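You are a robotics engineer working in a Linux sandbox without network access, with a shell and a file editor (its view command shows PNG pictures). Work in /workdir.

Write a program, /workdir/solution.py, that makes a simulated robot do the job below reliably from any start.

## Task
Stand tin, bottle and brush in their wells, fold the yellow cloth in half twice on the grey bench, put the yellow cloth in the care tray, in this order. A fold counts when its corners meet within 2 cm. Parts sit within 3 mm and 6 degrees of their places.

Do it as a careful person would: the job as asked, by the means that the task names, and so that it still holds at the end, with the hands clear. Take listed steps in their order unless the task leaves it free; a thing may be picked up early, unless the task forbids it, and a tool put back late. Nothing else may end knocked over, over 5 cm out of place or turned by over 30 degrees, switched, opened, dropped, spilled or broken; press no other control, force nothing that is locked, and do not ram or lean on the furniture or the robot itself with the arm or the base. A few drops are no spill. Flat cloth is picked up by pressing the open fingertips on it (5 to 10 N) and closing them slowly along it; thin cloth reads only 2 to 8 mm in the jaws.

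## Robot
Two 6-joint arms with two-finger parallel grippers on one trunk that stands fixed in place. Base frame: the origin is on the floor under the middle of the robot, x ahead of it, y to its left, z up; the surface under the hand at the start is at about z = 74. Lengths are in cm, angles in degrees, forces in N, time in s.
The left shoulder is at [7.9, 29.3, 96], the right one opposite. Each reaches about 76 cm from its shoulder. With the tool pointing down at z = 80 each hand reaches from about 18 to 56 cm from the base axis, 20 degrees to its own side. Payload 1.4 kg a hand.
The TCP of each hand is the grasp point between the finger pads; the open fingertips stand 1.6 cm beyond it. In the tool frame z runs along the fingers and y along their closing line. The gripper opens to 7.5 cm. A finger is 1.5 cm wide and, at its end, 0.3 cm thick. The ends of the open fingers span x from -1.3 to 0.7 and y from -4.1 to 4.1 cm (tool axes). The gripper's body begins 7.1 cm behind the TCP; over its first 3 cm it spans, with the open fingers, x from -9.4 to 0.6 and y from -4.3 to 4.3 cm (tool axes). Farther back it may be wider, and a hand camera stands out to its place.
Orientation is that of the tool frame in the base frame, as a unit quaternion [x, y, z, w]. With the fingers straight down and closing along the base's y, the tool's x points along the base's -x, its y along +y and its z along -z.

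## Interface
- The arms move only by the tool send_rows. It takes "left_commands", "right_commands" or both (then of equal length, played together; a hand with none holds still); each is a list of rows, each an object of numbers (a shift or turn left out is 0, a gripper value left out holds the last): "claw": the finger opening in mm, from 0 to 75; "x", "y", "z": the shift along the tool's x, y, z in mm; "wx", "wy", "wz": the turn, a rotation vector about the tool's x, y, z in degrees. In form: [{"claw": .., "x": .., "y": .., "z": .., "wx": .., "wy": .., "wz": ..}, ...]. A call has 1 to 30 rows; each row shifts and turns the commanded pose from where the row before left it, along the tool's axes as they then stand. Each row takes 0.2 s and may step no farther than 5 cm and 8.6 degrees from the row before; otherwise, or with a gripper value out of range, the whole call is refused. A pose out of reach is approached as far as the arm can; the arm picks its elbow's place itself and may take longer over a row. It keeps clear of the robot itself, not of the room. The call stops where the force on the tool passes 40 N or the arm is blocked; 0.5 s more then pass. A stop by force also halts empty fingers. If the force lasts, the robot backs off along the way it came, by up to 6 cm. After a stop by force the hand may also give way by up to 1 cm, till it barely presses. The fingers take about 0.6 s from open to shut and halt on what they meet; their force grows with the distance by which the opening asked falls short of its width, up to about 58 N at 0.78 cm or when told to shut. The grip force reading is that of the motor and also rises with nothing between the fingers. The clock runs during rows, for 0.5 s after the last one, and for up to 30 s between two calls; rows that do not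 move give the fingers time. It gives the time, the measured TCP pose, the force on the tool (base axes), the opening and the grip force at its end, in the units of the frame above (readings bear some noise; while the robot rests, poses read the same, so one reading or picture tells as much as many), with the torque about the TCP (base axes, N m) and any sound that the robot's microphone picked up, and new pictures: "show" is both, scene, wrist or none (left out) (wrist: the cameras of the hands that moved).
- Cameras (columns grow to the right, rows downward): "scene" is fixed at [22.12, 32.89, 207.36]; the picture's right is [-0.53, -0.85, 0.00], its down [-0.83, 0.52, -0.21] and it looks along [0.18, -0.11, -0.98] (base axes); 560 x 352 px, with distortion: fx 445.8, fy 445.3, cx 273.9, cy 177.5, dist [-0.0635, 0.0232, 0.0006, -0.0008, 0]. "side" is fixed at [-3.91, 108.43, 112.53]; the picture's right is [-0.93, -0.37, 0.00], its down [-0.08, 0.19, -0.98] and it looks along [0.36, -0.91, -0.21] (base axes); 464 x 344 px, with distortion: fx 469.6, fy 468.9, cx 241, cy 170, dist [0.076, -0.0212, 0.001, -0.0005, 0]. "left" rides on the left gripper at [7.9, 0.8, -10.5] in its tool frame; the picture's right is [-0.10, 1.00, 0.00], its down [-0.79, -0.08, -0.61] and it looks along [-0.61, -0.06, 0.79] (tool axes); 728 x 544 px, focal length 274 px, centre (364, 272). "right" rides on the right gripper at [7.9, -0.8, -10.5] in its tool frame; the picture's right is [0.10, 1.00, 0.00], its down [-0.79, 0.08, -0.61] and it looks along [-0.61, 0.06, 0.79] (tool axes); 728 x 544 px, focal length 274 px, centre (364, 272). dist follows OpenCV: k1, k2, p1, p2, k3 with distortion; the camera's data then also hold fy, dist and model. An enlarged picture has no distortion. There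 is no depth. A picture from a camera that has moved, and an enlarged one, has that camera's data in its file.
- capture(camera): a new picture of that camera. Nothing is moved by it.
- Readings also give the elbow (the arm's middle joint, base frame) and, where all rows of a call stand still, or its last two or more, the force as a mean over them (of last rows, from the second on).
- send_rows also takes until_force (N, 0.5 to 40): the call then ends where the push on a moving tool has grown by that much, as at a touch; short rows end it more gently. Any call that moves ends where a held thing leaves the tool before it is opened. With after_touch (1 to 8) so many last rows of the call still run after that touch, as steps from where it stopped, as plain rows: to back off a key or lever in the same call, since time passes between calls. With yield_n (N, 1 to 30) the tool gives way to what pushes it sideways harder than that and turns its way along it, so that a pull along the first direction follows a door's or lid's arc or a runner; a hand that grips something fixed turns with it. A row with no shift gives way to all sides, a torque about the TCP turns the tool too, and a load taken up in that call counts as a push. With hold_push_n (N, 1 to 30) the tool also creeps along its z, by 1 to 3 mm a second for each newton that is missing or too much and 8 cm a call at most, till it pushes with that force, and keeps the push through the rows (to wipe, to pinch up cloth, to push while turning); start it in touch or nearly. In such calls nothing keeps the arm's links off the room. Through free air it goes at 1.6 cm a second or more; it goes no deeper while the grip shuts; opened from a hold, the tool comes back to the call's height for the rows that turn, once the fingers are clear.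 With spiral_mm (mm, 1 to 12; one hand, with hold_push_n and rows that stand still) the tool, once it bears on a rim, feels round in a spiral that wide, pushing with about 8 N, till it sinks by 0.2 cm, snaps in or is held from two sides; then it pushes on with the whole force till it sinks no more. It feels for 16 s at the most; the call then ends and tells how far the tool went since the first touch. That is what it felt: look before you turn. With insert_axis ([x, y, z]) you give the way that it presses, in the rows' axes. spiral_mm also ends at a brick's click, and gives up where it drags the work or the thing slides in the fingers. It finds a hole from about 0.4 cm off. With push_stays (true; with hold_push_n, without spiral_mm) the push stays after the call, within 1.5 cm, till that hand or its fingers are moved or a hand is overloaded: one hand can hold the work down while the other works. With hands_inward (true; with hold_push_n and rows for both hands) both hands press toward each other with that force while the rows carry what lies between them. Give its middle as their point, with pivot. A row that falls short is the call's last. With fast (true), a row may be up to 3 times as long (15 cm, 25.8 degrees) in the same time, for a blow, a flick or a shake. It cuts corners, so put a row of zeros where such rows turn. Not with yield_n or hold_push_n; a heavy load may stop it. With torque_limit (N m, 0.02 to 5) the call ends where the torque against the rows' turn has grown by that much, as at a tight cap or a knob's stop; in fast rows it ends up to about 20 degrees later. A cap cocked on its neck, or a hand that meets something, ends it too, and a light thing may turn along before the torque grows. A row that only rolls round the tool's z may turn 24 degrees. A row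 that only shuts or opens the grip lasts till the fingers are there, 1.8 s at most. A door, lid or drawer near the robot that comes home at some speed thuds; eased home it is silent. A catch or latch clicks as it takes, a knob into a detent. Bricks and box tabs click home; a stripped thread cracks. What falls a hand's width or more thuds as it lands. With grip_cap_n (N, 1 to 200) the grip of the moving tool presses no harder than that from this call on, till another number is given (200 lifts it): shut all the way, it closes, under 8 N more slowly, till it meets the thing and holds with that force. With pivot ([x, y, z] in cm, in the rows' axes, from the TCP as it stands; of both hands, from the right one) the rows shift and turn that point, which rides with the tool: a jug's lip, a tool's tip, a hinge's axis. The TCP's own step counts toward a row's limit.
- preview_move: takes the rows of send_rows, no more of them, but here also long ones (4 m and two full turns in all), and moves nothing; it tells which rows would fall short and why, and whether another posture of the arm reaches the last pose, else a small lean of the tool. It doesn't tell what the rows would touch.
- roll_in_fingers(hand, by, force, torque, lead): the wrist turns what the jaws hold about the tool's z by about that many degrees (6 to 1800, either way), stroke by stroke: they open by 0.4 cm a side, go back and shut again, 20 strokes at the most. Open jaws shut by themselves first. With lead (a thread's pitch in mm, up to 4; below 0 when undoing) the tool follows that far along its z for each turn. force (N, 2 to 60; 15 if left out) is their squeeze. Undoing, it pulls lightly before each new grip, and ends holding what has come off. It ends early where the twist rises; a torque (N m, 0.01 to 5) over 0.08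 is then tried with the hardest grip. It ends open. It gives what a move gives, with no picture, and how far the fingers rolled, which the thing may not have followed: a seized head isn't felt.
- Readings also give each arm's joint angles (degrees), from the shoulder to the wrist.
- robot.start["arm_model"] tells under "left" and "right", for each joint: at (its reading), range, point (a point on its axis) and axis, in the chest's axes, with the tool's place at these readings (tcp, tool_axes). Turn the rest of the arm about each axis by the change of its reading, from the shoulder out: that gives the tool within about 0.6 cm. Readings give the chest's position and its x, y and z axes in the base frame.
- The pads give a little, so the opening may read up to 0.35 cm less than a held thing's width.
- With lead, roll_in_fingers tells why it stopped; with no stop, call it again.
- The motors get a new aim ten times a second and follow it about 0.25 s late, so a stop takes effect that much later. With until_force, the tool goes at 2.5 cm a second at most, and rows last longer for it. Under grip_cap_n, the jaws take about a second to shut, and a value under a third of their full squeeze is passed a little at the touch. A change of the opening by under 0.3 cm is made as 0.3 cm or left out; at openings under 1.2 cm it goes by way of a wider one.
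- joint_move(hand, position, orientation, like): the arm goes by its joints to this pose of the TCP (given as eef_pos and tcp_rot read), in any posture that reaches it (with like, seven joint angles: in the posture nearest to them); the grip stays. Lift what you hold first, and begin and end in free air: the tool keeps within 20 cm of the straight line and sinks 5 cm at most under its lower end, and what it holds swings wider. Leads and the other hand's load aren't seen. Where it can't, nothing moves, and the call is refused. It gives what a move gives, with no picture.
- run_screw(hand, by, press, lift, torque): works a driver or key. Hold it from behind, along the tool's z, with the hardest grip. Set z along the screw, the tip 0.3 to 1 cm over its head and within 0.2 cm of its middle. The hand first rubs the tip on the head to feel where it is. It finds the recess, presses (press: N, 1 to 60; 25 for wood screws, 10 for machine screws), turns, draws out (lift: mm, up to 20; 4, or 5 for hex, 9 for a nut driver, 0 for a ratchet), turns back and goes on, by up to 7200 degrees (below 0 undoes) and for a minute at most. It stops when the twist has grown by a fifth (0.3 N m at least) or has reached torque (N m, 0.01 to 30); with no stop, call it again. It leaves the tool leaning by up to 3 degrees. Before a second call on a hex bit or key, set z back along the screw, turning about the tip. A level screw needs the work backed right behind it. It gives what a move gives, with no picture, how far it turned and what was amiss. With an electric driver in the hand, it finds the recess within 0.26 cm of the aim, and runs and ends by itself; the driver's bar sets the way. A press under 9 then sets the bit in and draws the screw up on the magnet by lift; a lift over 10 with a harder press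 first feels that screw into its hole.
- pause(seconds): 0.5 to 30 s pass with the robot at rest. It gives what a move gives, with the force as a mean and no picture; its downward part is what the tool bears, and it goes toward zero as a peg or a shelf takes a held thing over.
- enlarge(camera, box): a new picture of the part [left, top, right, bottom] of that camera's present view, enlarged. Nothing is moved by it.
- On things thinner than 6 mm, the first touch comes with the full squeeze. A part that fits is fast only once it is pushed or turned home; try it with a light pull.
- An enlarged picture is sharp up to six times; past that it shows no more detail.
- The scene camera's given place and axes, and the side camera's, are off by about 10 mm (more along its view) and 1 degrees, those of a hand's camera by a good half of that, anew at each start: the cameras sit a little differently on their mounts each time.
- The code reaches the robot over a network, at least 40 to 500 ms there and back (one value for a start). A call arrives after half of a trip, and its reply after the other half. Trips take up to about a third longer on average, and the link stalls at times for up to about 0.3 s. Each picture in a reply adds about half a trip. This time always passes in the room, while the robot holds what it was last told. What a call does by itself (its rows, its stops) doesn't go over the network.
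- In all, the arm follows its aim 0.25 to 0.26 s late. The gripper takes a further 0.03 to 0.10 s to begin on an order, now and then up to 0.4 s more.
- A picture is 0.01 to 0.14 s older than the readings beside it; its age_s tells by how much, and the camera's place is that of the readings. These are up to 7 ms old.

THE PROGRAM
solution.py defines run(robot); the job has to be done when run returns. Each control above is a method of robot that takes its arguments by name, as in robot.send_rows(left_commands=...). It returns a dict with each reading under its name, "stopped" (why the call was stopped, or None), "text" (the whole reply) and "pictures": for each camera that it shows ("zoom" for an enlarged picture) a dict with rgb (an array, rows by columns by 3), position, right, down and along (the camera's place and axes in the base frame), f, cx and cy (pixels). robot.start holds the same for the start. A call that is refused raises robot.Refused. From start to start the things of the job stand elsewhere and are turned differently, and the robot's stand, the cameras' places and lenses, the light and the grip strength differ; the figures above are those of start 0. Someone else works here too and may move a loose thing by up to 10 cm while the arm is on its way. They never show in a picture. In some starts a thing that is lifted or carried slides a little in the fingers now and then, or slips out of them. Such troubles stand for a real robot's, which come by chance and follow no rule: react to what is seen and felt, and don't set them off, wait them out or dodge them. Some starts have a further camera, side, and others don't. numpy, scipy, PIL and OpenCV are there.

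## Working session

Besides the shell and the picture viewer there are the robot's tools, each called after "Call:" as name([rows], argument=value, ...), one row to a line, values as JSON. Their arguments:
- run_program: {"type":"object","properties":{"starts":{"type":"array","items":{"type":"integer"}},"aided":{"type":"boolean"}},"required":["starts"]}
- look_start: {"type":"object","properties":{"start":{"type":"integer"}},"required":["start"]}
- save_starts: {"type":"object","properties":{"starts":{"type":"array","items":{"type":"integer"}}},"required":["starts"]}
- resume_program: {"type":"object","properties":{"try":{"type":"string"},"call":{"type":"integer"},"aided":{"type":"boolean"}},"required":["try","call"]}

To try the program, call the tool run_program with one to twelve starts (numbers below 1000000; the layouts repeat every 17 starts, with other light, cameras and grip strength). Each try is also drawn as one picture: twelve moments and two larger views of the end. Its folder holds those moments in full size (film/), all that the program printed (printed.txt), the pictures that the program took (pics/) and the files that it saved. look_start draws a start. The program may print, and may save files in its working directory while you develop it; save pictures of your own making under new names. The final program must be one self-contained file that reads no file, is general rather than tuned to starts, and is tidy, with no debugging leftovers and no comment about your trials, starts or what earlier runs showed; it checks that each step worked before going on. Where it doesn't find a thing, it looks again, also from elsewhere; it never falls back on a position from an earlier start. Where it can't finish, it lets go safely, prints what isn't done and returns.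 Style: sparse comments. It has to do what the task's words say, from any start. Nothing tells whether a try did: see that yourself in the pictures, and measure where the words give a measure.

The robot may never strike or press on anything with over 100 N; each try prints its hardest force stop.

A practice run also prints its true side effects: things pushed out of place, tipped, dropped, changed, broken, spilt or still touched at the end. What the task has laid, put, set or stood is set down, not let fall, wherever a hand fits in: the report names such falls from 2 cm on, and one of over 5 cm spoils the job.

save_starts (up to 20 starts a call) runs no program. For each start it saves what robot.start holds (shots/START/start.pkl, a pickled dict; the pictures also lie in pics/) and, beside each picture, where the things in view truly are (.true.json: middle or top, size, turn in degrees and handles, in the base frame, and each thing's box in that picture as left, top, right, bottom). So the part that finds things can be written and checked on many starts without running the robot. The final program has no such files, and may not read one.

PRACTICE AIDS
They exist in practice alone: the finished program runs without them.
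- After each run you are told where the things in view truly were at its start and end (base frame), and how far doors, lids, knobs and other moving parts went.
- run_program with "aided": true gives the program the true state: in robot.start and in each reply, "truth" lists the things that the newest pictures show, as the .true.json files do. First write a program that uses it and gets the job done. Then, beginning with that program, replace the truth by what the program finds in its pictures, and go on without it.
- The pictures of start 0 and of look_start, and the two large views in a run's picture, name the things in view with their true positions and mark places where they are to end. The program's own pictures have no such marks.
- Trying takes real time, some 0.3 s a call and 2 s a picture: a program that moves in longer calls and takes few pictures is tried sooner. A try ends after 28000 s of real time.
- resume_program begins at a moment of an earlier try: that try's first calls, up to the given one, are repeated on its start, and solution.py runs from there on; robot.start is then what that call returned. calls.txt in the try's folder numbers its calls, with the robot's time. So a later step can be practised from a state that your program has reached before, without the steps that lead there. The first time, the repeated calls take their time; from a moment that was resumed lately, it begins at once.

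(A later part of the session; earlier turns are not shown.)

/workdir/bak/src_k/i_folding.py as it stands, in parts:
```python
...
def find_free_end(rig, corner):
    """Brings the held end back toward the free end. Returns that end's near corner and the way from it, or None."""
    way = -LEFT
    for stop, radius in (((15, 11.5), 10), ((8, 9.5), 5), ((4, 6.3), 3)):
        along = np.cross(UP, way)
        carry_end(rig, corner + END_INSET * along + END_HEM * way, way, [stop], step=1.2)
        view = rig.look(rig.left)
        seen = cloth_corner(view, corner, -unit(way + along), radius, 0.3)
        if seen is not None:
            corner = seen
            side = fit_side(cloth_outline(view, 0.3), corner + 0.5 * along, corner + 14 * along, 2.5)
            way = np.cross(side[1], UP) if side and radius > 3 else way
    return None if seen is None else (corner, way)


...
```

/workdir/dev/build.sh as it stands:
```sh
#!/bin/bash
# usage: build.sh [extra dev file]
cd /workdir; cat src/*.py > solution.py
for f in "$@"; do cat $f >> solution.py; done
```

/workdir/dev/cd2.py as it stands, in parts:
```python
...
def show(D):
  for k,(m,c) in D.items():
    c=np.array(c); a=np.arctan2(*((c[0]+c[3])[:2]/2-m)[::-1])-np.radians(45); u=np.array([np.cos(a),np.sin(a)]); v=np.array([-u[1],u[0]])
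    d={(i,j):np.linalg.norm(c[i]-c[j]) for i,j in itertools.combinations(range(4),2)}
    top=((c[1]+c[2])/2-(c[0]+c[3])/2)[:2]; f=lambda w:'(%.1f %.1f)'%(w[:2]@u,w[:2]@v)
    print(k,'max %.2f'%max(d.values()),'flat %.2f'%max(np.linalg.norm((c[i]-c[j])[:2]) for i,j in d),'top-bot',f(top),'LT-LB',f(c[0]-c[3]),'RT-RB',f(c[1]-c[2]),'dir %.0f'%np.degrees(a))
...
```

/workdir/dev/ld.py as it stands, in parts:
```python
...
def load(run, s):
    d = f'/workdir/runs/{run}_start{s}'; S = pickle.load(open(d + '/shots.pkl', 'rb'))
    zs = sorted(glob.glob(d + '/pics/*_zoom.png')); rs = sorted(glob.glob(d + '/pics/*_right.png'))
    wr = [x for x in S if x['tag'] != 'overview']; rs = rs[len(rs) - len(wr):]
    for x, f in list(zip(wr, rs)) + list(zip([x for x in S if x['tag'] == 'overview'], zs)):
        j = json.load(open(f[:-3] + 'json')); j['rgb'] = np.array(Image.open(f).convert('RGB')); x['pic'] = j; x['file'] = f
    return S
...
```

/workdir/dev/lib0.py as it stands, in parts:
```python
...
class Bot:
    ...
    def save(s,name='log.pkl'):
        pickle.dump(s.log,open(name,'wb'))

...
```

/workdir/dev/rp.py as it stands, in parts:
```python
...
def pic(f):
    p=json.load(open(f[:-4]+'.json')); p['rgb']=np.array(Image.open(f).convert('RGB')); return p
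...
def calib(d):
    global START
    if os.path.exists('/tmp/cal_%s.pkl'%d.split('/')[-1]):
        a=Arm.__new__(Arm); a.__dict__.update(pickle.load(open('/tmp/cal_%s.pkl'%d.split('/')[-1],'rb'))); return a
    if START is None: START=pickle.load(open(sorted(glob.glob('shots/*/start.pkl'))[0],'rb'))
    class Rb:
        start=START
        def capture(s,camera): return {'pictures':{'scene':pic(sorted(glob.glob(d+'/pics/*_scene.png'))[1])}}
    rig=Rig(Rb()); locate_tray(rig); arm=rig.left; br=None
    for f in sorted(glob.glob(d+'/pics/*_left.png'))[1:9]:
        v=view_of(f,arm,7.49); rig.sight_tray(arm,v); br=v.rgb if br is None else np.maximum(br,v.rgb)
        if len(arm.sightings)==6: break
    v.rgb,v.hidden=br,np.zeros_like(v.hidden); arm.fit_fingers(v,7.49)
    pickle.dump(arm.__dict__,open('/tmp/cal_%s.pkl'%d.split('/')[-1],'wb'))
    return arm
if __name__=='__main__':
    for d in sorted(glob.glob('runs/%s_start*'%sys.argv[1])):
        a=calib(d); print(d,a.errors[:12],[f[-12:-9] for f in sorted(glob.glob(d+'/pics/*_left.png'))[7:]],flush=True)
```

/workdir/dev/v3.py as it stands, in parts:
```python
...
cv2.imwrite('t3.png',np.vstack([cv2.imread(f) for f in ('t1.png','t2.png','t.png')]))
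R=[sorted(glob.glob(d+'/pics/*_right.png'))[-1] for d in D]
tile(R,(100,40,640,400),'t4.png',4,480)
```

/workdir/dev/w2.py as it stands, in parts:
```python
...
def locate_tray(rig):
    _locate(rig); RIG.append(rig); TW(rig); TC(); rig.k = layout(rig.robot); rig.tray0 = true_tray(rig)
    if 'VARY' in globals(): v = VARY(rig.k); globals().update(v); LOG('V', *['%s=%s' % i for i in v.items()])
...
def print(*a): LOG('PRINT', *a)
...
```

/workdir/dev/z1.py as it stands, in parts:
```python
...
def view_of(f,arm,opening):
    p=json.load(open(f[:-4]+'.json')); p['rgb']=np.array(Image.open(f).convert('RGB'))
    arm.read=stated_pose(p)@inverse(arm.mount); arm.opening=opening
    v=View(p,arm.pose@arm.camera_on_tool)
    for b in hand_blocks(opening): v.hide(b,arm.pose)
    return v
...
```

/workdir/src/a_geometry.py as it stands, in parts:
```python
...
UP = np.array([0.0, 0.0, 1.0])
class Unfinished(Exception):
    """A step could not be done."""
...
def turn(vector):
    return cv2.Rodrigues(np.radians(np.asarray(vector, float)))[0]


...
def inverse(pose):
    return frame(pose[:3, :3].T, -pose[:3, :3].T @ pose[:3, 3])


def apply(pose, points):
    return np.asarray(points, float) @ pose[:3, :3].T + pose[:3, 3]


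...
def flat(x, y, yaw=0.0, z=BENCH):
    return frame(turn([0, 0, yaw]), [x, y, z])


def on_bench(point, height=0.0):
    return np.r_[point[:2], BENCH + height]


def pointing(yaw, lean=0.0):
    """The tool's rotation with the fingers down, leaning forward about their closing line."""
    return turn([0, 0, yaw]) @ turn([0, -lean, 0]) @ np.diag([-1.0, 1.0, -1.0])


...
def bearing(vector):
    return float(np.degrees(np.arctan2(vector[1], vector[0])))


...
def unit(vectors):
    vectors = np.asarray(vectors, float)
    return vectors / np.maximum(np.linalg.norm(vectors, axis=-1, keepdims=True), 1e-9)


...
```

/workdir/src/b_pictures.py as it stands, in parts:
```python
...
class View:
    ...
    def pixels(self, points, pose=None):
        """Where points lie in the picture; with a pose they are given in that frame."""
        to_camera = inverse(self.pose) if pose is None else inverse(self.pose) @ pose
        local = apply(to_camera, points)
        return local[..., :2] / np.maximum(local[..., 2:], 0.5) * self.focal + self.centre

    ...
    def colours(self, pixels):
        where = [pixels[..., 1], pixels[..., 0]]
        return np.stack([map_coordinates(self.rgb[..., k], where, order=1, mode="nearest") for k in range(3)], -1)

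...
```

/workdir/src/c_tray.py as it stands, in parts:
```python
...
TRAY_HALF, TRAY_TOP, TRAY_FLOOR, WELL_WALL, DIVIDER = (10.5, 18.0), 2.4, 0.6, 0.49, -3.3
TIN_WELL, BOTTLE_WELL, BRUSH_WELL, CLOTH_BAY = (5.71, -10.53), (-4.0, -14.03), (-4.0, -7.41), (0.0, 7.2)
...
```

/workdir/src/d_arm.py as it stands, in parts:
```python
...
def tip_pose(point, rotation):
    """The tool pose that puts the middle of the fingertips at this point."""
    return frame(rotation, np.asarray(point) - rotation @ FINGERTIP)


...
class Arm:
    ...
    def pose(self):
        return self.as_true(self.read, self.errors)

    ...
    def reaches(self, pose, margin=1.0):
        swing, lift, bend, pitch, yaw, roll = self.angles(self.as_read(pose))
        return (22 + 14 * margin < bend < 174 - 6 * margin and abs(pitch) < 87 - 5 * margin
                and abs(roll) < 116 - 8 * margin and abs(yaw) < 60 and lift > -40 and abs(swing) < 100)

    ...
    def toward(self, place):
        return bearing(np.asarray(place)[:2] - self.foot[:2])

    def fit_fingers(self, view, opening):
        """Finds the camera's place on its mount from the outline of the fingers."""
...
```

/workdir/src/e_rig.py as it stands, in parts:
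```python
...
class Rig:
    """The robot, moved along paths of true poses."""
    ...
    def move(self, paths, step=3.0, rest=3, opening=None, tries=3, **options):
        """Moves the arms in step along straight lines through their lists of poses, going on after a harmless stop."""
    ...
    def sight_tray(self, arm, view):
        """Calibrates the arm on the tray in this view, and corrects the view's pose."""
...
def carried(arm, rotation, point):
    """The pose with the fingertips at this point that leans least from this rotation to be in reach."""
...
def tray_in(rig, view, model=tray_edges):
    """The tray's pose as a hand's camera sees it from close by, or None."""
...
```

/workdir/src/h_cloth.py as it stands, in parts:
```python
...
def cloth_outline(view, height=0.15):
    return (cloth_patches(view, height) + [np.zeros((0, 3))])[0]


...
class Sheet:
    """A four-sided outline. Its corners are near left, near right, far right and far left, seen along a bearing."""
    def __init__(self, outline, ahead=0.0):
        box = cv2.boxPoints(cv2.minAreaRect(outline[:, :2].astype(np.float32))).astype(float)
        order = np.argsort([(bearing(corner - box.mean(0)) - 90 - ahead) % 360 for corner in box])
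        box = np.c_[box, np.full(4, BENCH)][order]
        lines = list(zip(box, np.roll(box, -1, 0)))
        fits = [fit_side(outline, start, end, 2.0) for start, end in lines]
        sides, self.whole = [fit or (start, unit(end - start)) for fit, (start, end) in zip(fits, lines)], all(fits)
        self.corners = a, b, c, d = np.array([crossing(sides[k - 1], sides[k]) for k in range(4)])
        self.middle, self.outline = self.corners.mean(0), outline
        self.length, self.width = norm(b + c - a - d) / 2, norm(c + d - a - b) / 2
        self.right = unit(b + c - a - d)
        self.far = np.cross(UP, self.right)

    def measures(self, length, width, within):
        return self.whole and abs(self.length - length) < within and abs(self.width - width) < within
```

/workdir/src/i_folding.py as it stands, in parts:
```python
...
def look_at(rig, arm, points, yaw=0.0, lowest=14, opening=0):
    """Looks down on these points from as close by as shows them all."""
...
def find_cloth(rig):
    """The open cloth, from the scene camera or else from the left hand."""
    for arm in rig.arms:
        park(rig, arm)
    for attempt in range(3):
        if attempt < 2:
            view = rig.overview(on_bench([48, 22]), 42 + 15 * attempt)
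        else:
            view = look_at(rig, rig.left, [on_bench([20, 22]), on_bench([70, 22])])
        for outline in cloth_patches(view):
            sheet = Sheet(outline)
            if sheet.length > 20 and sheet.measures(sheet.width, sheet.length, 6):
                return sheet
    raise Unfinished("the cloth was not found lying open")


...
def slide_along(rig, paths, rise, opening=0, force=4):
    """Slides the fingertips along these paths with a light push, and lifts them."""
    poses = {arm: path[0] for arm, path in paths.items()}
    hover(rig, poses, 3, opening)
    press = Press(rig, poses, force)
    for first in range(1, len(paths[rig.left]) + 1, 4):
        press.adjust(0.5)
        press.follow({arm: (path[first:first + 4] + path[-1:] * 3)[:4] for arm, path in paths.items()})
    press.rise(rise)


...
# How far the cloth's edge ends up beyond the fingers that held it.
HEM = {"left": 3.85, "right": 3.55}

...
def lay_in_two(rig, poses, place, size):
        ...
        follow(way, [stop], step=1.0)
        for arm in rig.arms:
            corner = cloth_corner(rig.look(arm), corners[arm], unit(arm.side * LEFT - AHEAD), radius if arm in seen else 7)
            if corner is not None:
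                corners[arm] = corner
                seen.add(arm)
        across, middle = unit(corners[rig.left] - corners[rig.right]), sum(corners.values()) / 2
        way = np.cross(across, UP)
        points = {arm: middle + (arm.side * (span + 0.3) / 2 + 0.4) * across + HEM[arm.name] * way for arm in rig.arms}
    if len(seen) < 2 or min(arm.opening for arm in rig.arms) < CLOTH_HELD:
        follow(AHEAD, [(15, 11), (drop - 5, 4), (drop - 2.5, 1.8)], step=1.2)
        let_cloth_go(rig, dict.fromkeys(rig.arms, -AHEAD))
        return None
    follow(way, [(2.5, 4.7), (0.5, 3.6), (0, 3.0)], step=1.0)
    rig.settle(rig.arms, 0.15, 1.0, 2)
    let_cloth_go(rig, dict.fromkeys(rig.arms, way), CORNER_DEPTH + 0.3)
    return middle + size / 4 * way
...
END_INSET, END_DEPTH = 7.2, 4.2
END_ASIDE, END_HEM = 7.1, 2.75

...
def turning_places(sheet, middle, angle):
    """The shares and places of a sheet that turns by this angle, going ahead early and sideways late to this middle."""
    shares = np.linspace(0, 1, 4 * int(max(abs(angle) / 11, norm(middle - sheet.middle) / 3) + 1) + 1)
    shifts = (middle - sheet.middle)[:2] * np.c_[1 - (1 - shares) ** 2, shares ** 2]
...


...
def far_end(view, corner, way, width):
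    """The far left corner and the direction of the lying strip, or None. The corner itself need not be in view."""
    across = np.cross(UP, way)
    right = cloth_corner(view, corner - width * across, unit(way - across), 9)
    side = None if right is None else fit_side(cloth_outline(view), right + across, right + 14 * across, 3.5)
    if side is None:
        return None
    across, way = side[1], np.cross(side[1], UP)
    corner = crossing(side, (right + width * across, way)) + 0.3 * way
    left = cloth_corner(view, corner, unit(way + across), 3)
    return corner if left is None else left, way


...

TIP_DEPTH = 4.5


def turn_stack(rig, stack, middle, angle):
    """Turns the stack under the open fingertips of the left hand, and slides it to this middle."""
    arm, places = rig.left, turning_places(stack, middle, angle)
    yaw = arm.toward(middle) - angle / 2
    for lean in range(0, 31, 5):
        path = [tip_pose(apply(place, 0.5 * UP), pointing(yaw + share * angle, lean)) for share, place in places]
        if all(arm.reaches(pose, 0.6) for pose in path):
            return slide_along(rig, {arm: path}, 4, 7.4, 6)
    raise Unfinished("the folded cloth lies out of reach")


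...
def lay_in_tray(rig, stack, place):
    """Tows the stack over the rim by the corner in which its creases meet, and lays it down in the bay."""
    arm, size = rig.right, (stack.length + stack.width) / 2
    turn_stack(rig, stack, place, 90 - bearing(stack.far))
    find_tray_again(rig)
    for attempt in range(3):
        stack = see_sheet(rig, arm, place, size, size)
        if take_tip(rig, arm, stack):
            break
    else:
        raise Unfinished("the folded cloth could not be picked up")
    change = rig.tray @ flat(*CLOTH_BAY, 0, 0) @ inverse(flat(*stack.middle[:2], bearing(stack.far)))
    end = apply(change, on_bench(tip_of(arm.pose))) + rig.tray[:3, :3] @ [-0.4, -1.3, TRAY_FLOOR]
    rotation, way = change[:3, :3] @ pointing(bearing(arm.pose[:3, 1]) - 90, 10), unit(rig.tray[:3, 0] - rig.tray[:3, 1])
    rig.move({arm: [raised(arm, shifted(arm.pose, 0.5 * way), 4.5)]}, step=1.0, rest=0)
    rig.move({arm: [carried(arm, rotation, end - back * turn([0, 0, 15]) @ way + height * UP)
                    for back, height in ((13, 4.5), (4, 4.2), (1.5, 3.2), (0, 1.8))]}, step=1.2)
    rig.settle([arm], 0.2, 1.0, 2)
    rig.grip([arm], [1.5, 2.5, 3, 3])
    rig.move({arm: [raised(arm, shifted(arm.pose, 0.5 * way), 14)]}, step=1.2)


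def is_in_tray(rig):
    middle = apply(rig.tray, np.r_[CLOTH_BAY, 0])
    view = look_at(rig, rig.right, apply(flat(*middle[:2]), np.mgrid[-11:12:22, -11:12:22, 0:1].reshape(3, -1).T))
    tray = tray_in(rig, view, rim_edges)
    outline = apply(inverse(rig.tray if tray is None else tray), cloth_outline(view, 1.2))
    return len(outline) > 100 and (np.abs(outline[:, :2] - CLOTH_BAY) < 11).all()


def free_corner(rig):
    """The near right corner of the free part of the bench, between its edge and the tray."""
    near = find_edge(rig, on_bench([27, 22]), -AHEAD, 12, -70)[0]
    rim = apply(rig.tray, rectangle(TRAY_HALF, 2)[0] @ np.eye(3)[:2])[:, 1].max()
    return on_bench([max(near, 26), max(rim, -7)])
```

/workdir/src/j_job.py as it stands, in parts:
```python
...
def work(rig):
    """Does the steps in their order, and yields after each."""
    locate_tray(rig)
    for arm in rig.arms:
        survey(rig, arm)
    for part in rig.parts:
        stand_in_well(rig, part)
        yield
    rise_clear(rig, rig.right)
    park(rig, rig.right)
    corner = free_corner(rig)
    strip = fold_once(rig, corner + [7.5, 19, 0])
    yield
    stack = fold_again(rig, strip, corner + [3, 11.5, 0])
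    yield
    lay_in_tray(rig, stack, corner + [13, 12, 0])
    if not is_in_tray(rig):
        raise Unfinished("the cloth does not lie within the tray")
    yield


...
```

View /workdir/t1.png

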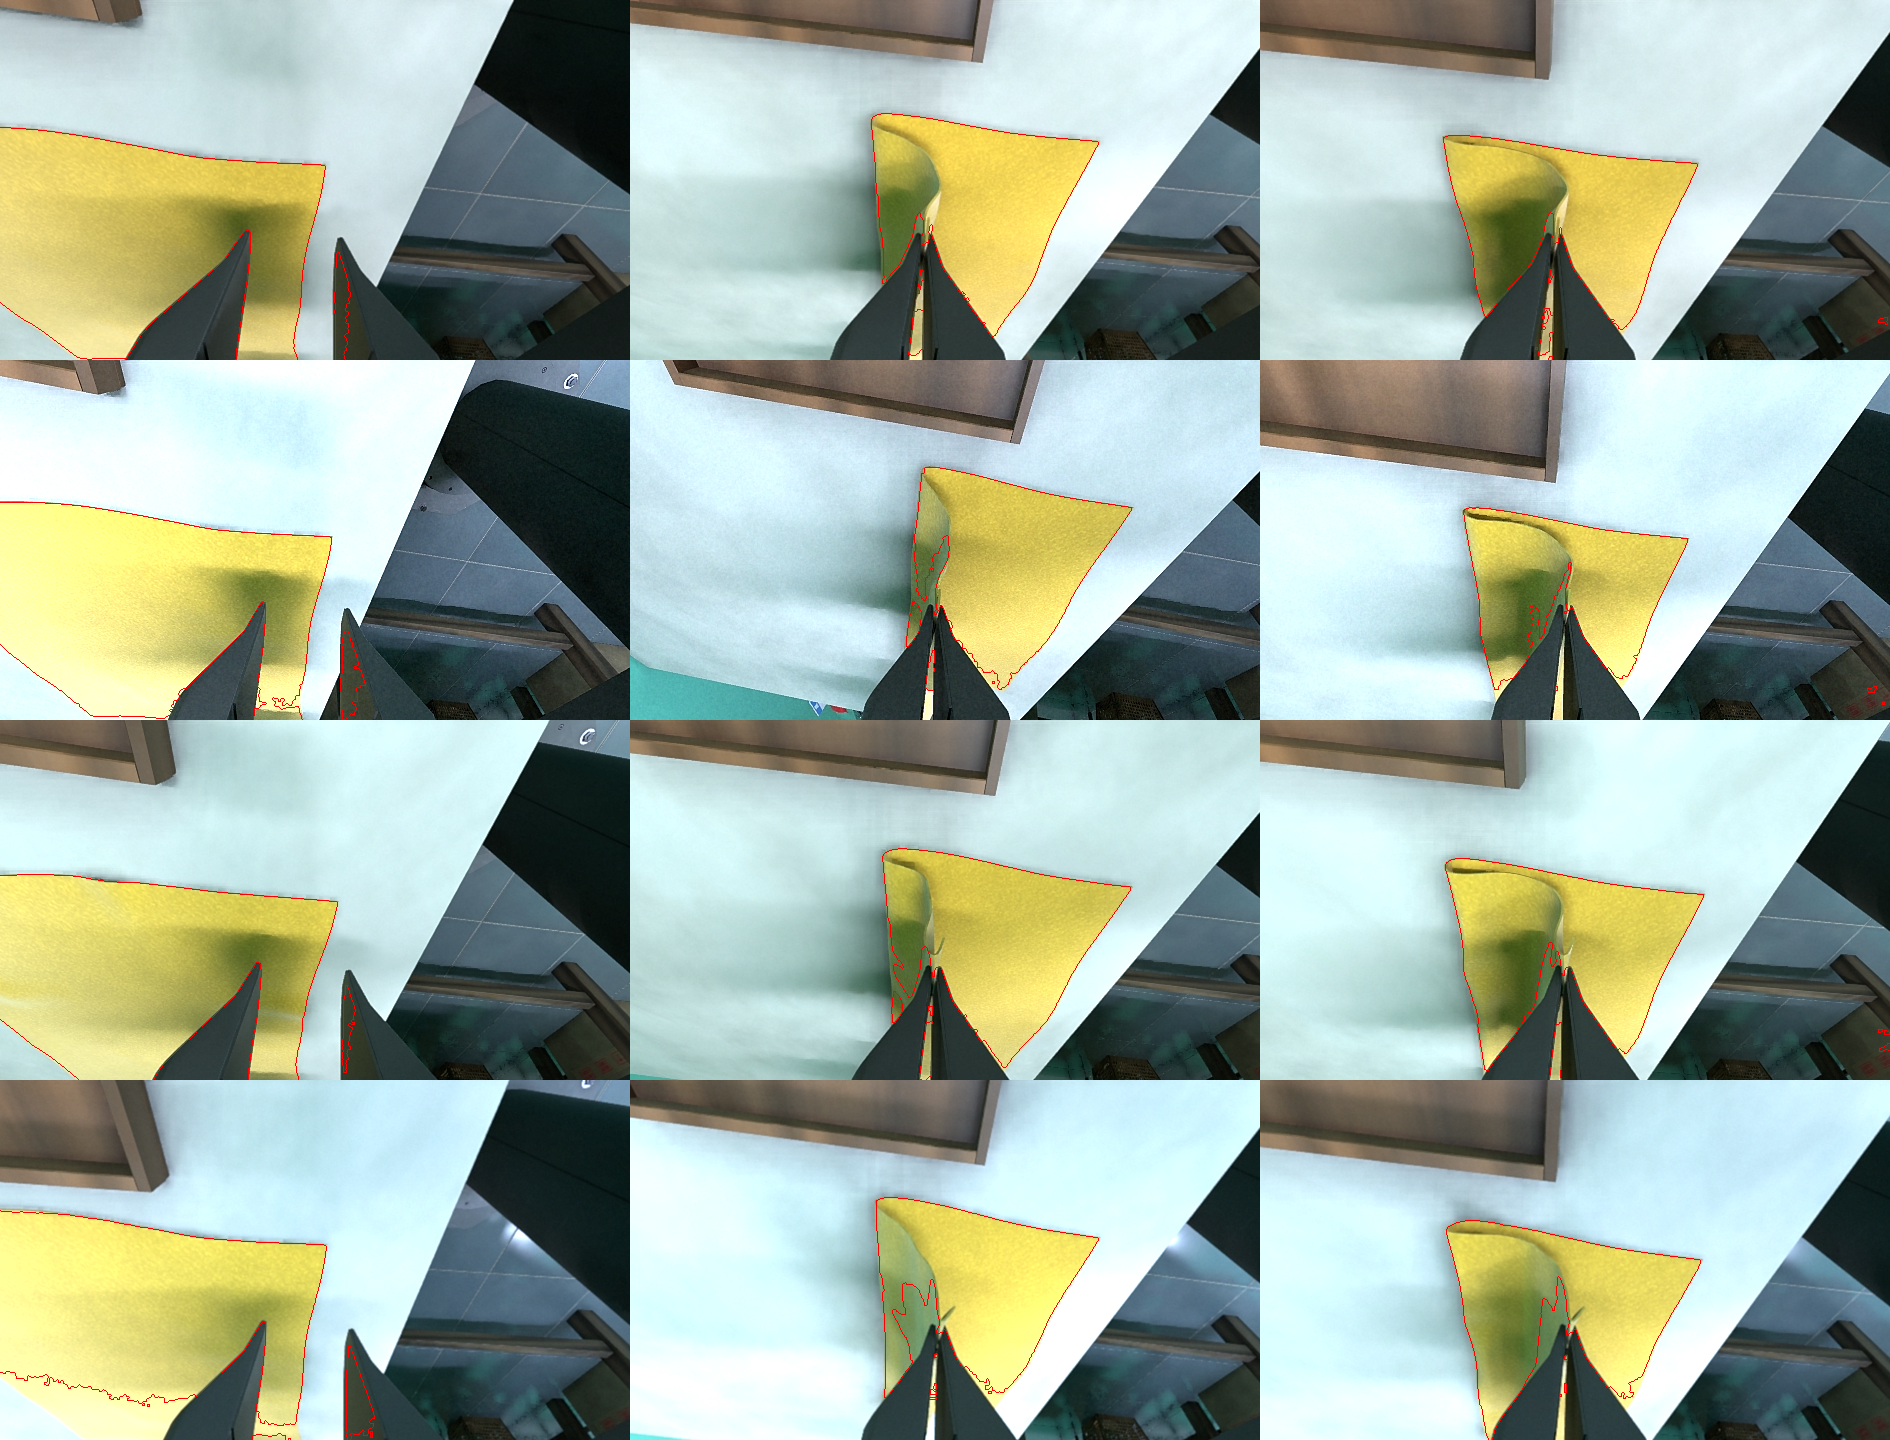

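```bash
cd /workdir && python3 - <<'EOF'
import re
p='src/i_folding.py'; s=open(p).read()
s=s.replace('HEM = {"left": 3.85, "right": 3.55}','HEM = 3.8').replace('HEM[arm.name] * way','HEM * way')
s=s.replace('END_ASIDE, END_HEM = 7.1, 2.75','END_ASIDE, END_HEM = 7.05, 2.75')
s=s.replace('''        across = np.cross(UP, way)
        rotation = turn([0, 0, bearing(way) - bearing(strip.far) + twist]) @ pose[:3, :3]
        rig.move({arm: [carried(arm, turn(roll * across) @ rotation, corner - END_ASIDE * across - short * way + height * UP)
''','''        # The fold mirrors the strip's skew.
        along = turn([0, 0, -2 * strip.skew]) @ way
        across = np.cross(UP, along)
        rotation = turn([0, 0, bearing(along) - bearing(strip.far) + twist]) @ pose[:3, :3]
        rig.move({arm: [carried(arm, turn(roll * across) @ rotation, corner - END_ASIDE * across - short * along + height * UP)
''')
s=s.replace('''    for first in range(1, len(paths[rig.left]) + 1, 4):''','''    for first in range(1, max(map(len, paths.values())) + 1, 4):''')
s=s.replace('''def turn_stack(rig, stack, middle, angle):
    """Turns the stack under the open fingertips of the left hand, and slides it to this middle."""
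    arm, places = rig.left, turning_places(stack, middle, angle)
    yaw = arm.toward(middle) - angle / 2
    for lean in range(0, 31, 5):
        path = [tip_pose(apply(place, 0.5 * UP), pointing(yaw + share * angle, lean)) for share, place in places]
        if all(arm.reaches(pose, 0.6) for pose in path):
            return slide_along(rig, {arm: path}, 4, 7.4, 6)
''','''def turn_stack(rig, arm, stack, middle, angle, floor=0.0):
    """Turns the stack under a hand's open fingertips, and slides it to this middle."""
    places, yaw = turning_places(stack, middle, angle), arm.toward(middle) - angle / 2
    for lean in range(0, 36, 5):
        path = [tip_pose(apply(place, (floor + 0.5) * UP), pointing(yaw + share * angle, lean)) for share, place in places]
        if all(arm.reaches(pose, 0.6) for pose in path):
            return slide_along(rig, {arm: path}, 4, 7.4, 6)
''')
s=s.replace('turn_stack(rig, stack, place, 90','turn_stack(rig, rig.left, stack, place, 90')
old=s[s.index('def is_in_tray(rig):'):s.index('def free_corner(rig):')]
s=s.replace(old,'''def see_bay(rig):
    """The cloth's outline and the pose of the tray's bay, as the right hand sees them."""
    middle = apply(rig.tray, np.r_[CLOTH_BAY, 0])
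    view = look_at(rig, rig.right, apply(flat(*middle[:2]), np.mgrid[-11:12:22, -11:12:22, 0:1].reshape(3, -1).T))
    tray = tray_in(rig, view, rim_edges)
    return cloth_outline(view, 1.2), (rig.tray if tray is None else tray) @ flat(*CLOTH_BAY, 0, 0)


def settle_in_tray(rig):
    """Checks that the stack lies within the bay, and slides it to the middle if it lies on the rim."""
    for within in (9.9, 10.4, 11.0):
        outline, bay = see_bay(rig)
        if len(outline) < 100:
            break
        if np.abs(apply(inverse(bay), outline)[:, :2]).max() < within:
            return
        stack = Sheet(outline, bearing(bay[:3, 0]))
        if not stack.measures(15, 15, 3):
            break
        turn_stack(rig, rig.right, stack, on_bench(bay[:3, 3]), bearing(bay[:3, 0]) - bearing(stack.far), TRAY_FLOOR)
    raise Unfinished("the cloth does not lie within the tray")


''')
open(p,'w').write(s)
p='src/h_cloth.py'; s=open(p).read()
s=s.replace('''        self.far = np.cross(UP, self.right)
''','''        self.far = np.cross(UP, self.right)
        self.skew = np.degrees(np.arcsin(unit(c + d - a - b) @ self.right))
''')
open(p,'w').write(s)
p='src/j_job.py'; s=open(p).read()
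s=s.replace('''    if not is_in_tray(rig):
        raise Unfinished("the cloth does not lie within the tray")
''','''    settle_in_tray(rig)
''')
open(p,'w').write(s)
EOF
grep -n "def raised" -A8 src/*.py; grep -n "def flat" -A5 src/a_geometry.py;  grep -n "def on_bench" -A4 src/*.py
cat > dev/ru.py <<'EOF'
import sys; sys.path.insert(0,'dev')
from rp import *
START=pickle.load(open(sorted(glob.glob('shots/*/start.pkl'))[0],'rb'))
tiles=[]
for d in sorted(glob.glob('runs/%s_start*'%sys.argv[1])):
    class Rb:
        start=START
        def capture(s,camera): return {'pictures':{'scene':pic(sorted(glob.glob(d+'/pics/*_scene.png'))[1])}}
    rig=Rig(Rb()); locate_tray(rig); arm=rig.right; br=None
    fs=sorted(glob.glob(d+'/pics/*_right.png'))
    for f in fs[1:9]:
        v=view_of(f,arm,7.49); rig.sight_tray(arm,v); br=v.rgb if br is None else np.maximum(br,v.rgb)
        if len(arm.sightings)==6: break
    v.rgb,v.hidden=br,np.zeros_like(v.hidden); arm.fit_fingers(v,7.49)
    v=view_of(fs[-1],arm,0); tray=tray_in(rig,v,rim_edges); bay=(rig.tray if tray is None else tray)@flat(*CLOTH_BAY,0,0)
    o=cloth_outline(v,1.2); r=apply(inverse(bay),o)[:,:2]; st=Sheet(o,bearing(bay[:3,0]))
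    print(d[-3:],tray is not None,r.min(0),r.max(0),st.whole,'%.1f %.1f'%(st.length,st.width),apply(inverse(bay),st.middle)[:2],round(bearing(st.far)-bearing(bay[:3,0])),round(bearing(bay[:3,0])),flush=True)
    x,y=np.meshgrid(np.arange(13,-13,-0.085),np.arange(13,-13,-0.085),indexing='ij')
    im=np.clip(v.colours(v.pixels(apply(bay,np.stack([x,y,0*x+1.2],-1))))*200,0,255).astype(np.uint8).copy()
    cv2.putText(im,d[-3:],(5,20),0,0.7,(0,0,255),2); tiles.append(im)
Image.fromarray(np.concatenate([np.concatenate(tiles[k:k+6],1) for k in range(0,12,6)],0)).save('t%s.png'%sys.argv[2])
EOF
(python3 dev/ru.py 077 1 > /tmp/a77.txt 2>&1 & python3 dev/ru.py 078 2 > /tmp/a78.txt 2>&1; wait); cat /tmp/a77.txt /tmp/a78.txt
```

```text
src/g_handling.py:22:def raised(arm, pose, height):
src/g_handling.py-23-    """The pose with the fingertips at this height, leaning outward as far as the arm needs."""
src/g_handling.py-24-    return carried(arm, pose[:3, :3], on_bench(tip_of(pose), height))
src/g_handling.py-25-
src/g_handling.py-26-
src/g_handling.py-27-def rise_clear(rig, arm):
src/g_handling.py-28-    if tip_of(arm.pose)[2] < BENCH + SAFE_HEIGHT - 1:
src/g_handling.py-29-        rig.move({arm: [raised(arm, arm.pose, SAFE_HEIGHT)]}, step=2.0)
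src/g_handling.py-30-
66:def flat(x, y, yaw=0.0, z=BENCH):
67-    return frame(turn([0, 0, yaw]), [x, y, z])
68-
69-
70-def on_bench(point, height=0.0):
71-    return np.r_[point[:2], BENCH + height]
src/a_geometry.py:70:def on_bench(point, height=0.0):
src/a_geometry.py-71-    return np.r_[point[:2], BENCH + height]
src/a_geometry.py-72-
src/a_geometry.py-73-
src/a_geometry.py-74-def pointing(yaw, lean=0.0):
120 True [-9.5 -7.9] [7.7 7.7] False 14.8 15.5 [-0.8  0.1] 6 -1
121 True [-8.6 -8.6] [8.2 8.8] True 15.2 15.9 [-0.  0.] 2 0
122 True [-9.3 -9.9] [8.4 8.2] True 15.1 15.9 [-0.4 -1.3] 6 0
123 True [-8.3 -8.7] [6.8 6.7] False 14.7 14.3 [-0.8 -0.9] 3 0
124 True [-9.6 -9.4] [7.9 7.8] True 15.4 15.8 [-1.  -0.7] 7 -1
125 True [-8.8 -8.7] [8.8 8.1] False 14.8 14.8 [0.  0.1] 12 -1
126 True [-8.7 -7.8] [8.8 8.4] True 14.8 16.4 [-0.2  0.1] 5 1
127 True [-8.3 -9. ] [9.3 6.9] False 14.6 16.1 [ 0.4 -0.6] 6 -1
128 True [-8.9 -7.8] [ 9.8 10.5] True 15.1 16.2 [1.5 0.6] -23 0
129 True [-8.2 -8.4] [9.1 9. ] True 15.5 15.4 [ 0.7 -0.1] -7 1
130 True [ -8.4 -10. ] [10.5  7.7] False 14.8 17.0 [ 0.8 -0.7] 9 -1
131 True [-9.2 -9. ] [9.8 9.1] True 15.0 15.8 [ 0.1 -0.3] -13 -1
132 True [-8.3 -8. ] [9.  8.1] True 14.8 15.7 [ 0.3 -0.4] -6 1
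133 True [-8.3 -9.6] [9.6 8.8] True 16.3 16.0 [ 0.7 -0.6] 8 1
134 True [-8.3 -6.7] [ 8.  11.2] True 15.1 15.3 [1.5 1.7] -19 0
135 True [-8.5 -7.8] [9.4 7.2] False 14.5 17.6 [ 0.6 -0.2] -1 -1
136 True [ -9.5 -10.6] [7.3 5. ] True 15.0 15.2 [-1.8 -2.6] 1 -1
137 True [ -9.6 -10. ] [7.5 6.5] False 15.1 15.5 [-1.5 -1. ] 8 0
138 True [-8.1 -8.5] [8.2 7.3] True 14.7 15.1 [-0.3 -0.9] -3 0
139 True [-8.9 -7.8] [9.6 8.5] True 14.5 17.5 [ 0.1 -0. ] 0 0
140 True [-8.  -7.6] [8.4 9.5] True 15.0 16.3 [1.1 0.7] -9 0
141 True [-8.6 -8.1] [ 8.3 10.2] True 15.5 16.9 [0.8 0.5] -12 -1
142 True [-8.6 -8.6] [9.6 7.7] False 14.7 16.5 [ 0.5 -0.1] 8 -2
143 True [-8.5 -8.5] [8.4 7.4] True 14.6 15.1 [-0.7 -0.7] 7 0
```

View /workdir/t2.png

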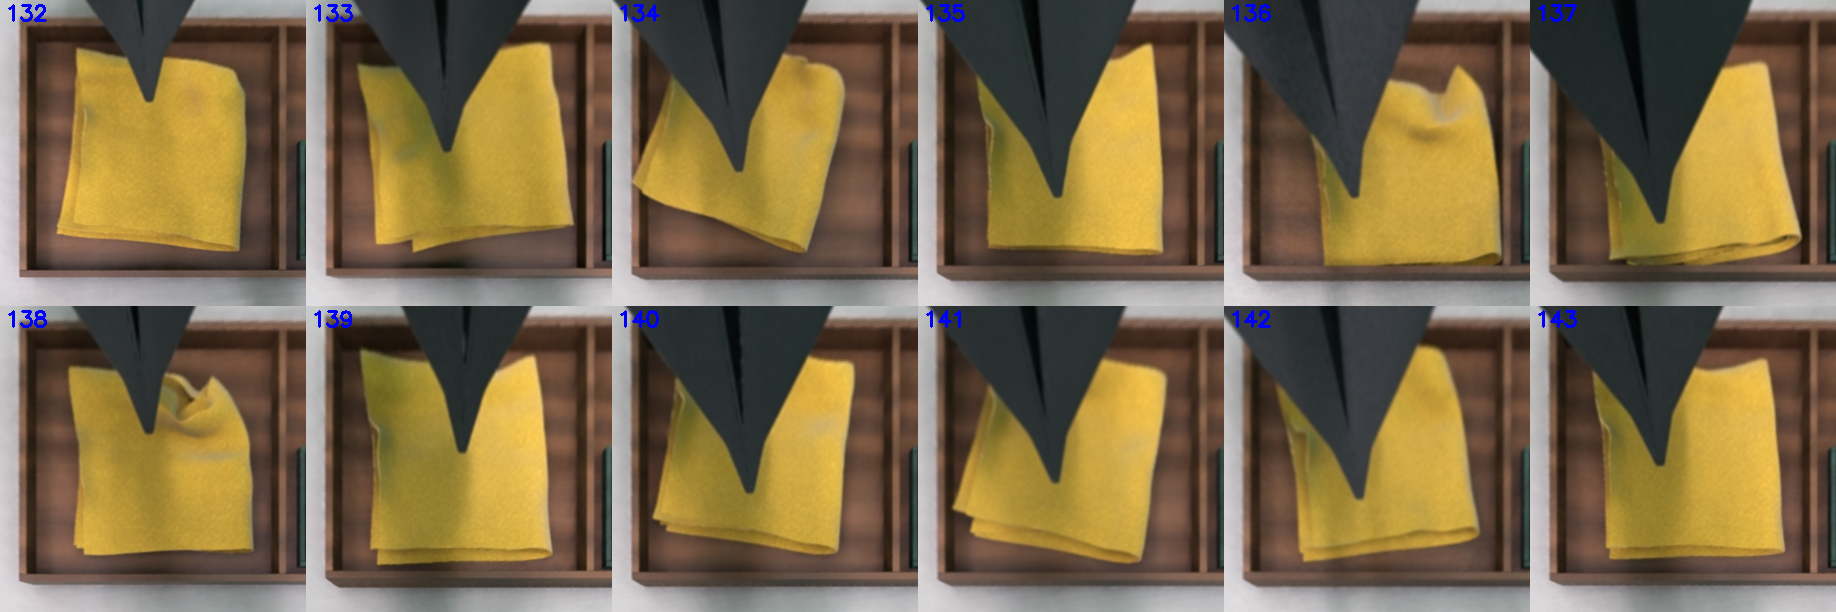

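```bash
cd /workdir && python3 - <<'EOF'
p='src/i_folding.py'; s=open(p).read()
old=s[s.index('    for within in (9.9'):s.index('    raise Unfinished("the cloth does not lie within')]
s=s.replace(old,'''    for attempt in range(3):
        outline, bay = see_bay(rig)
        if len(outline) < 100:
            break
        if (np.abs(apply(inverse(bay), outline)[:, :2]) - BAY_HALF).max() < 0.7 * attempt:
            return
        ahead = bearing(bay[:3, 0])
        stack = Sheet(outline, ahead)
        if attempt < 2 and max(stack.length, stack.width) < 19:
            turn_stack(rig, rig.right, stack, on_bench(bay[:3, 3]), (ahead - bearing(stack.far) + 45) % 90 - 45, TRAY_FLOOR)
''')
s=s.replace('TIP_DEPTH = 4.5\n','TIP_DEPTH, BAY_HALF = 4.5, (9.5, 10.2)\n')
open(p,'w').write(s)
EOF
dev/build.sh; python3 dev/undef.py | grep -v "unused local"; python3 - <<'EOF'
import sys; sys.path.insert(0,'/workdir')
import solution as S, numpy as np
# long sides leaning right -> positive skew
t=np.linspace(0,1,200)[:,None]; C=np.array([[0,0,74],[0,-15,74],[30,-16.5,74],[30,-1.5,74.]])
o=np.concatenate([C[k]+(C[(k+1)%4]-C[k])*t for k in range(4)]); s=S.Sheet(o,0); a,b,c,d=s.corners
print(s.skew, S.bearing(s.far)-S.bearing(c+d-a-b))
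EOF
```

```text
unused globals ['run']
stored never read set()
max line 140
2.8384236361621156 2.838423636162116
```

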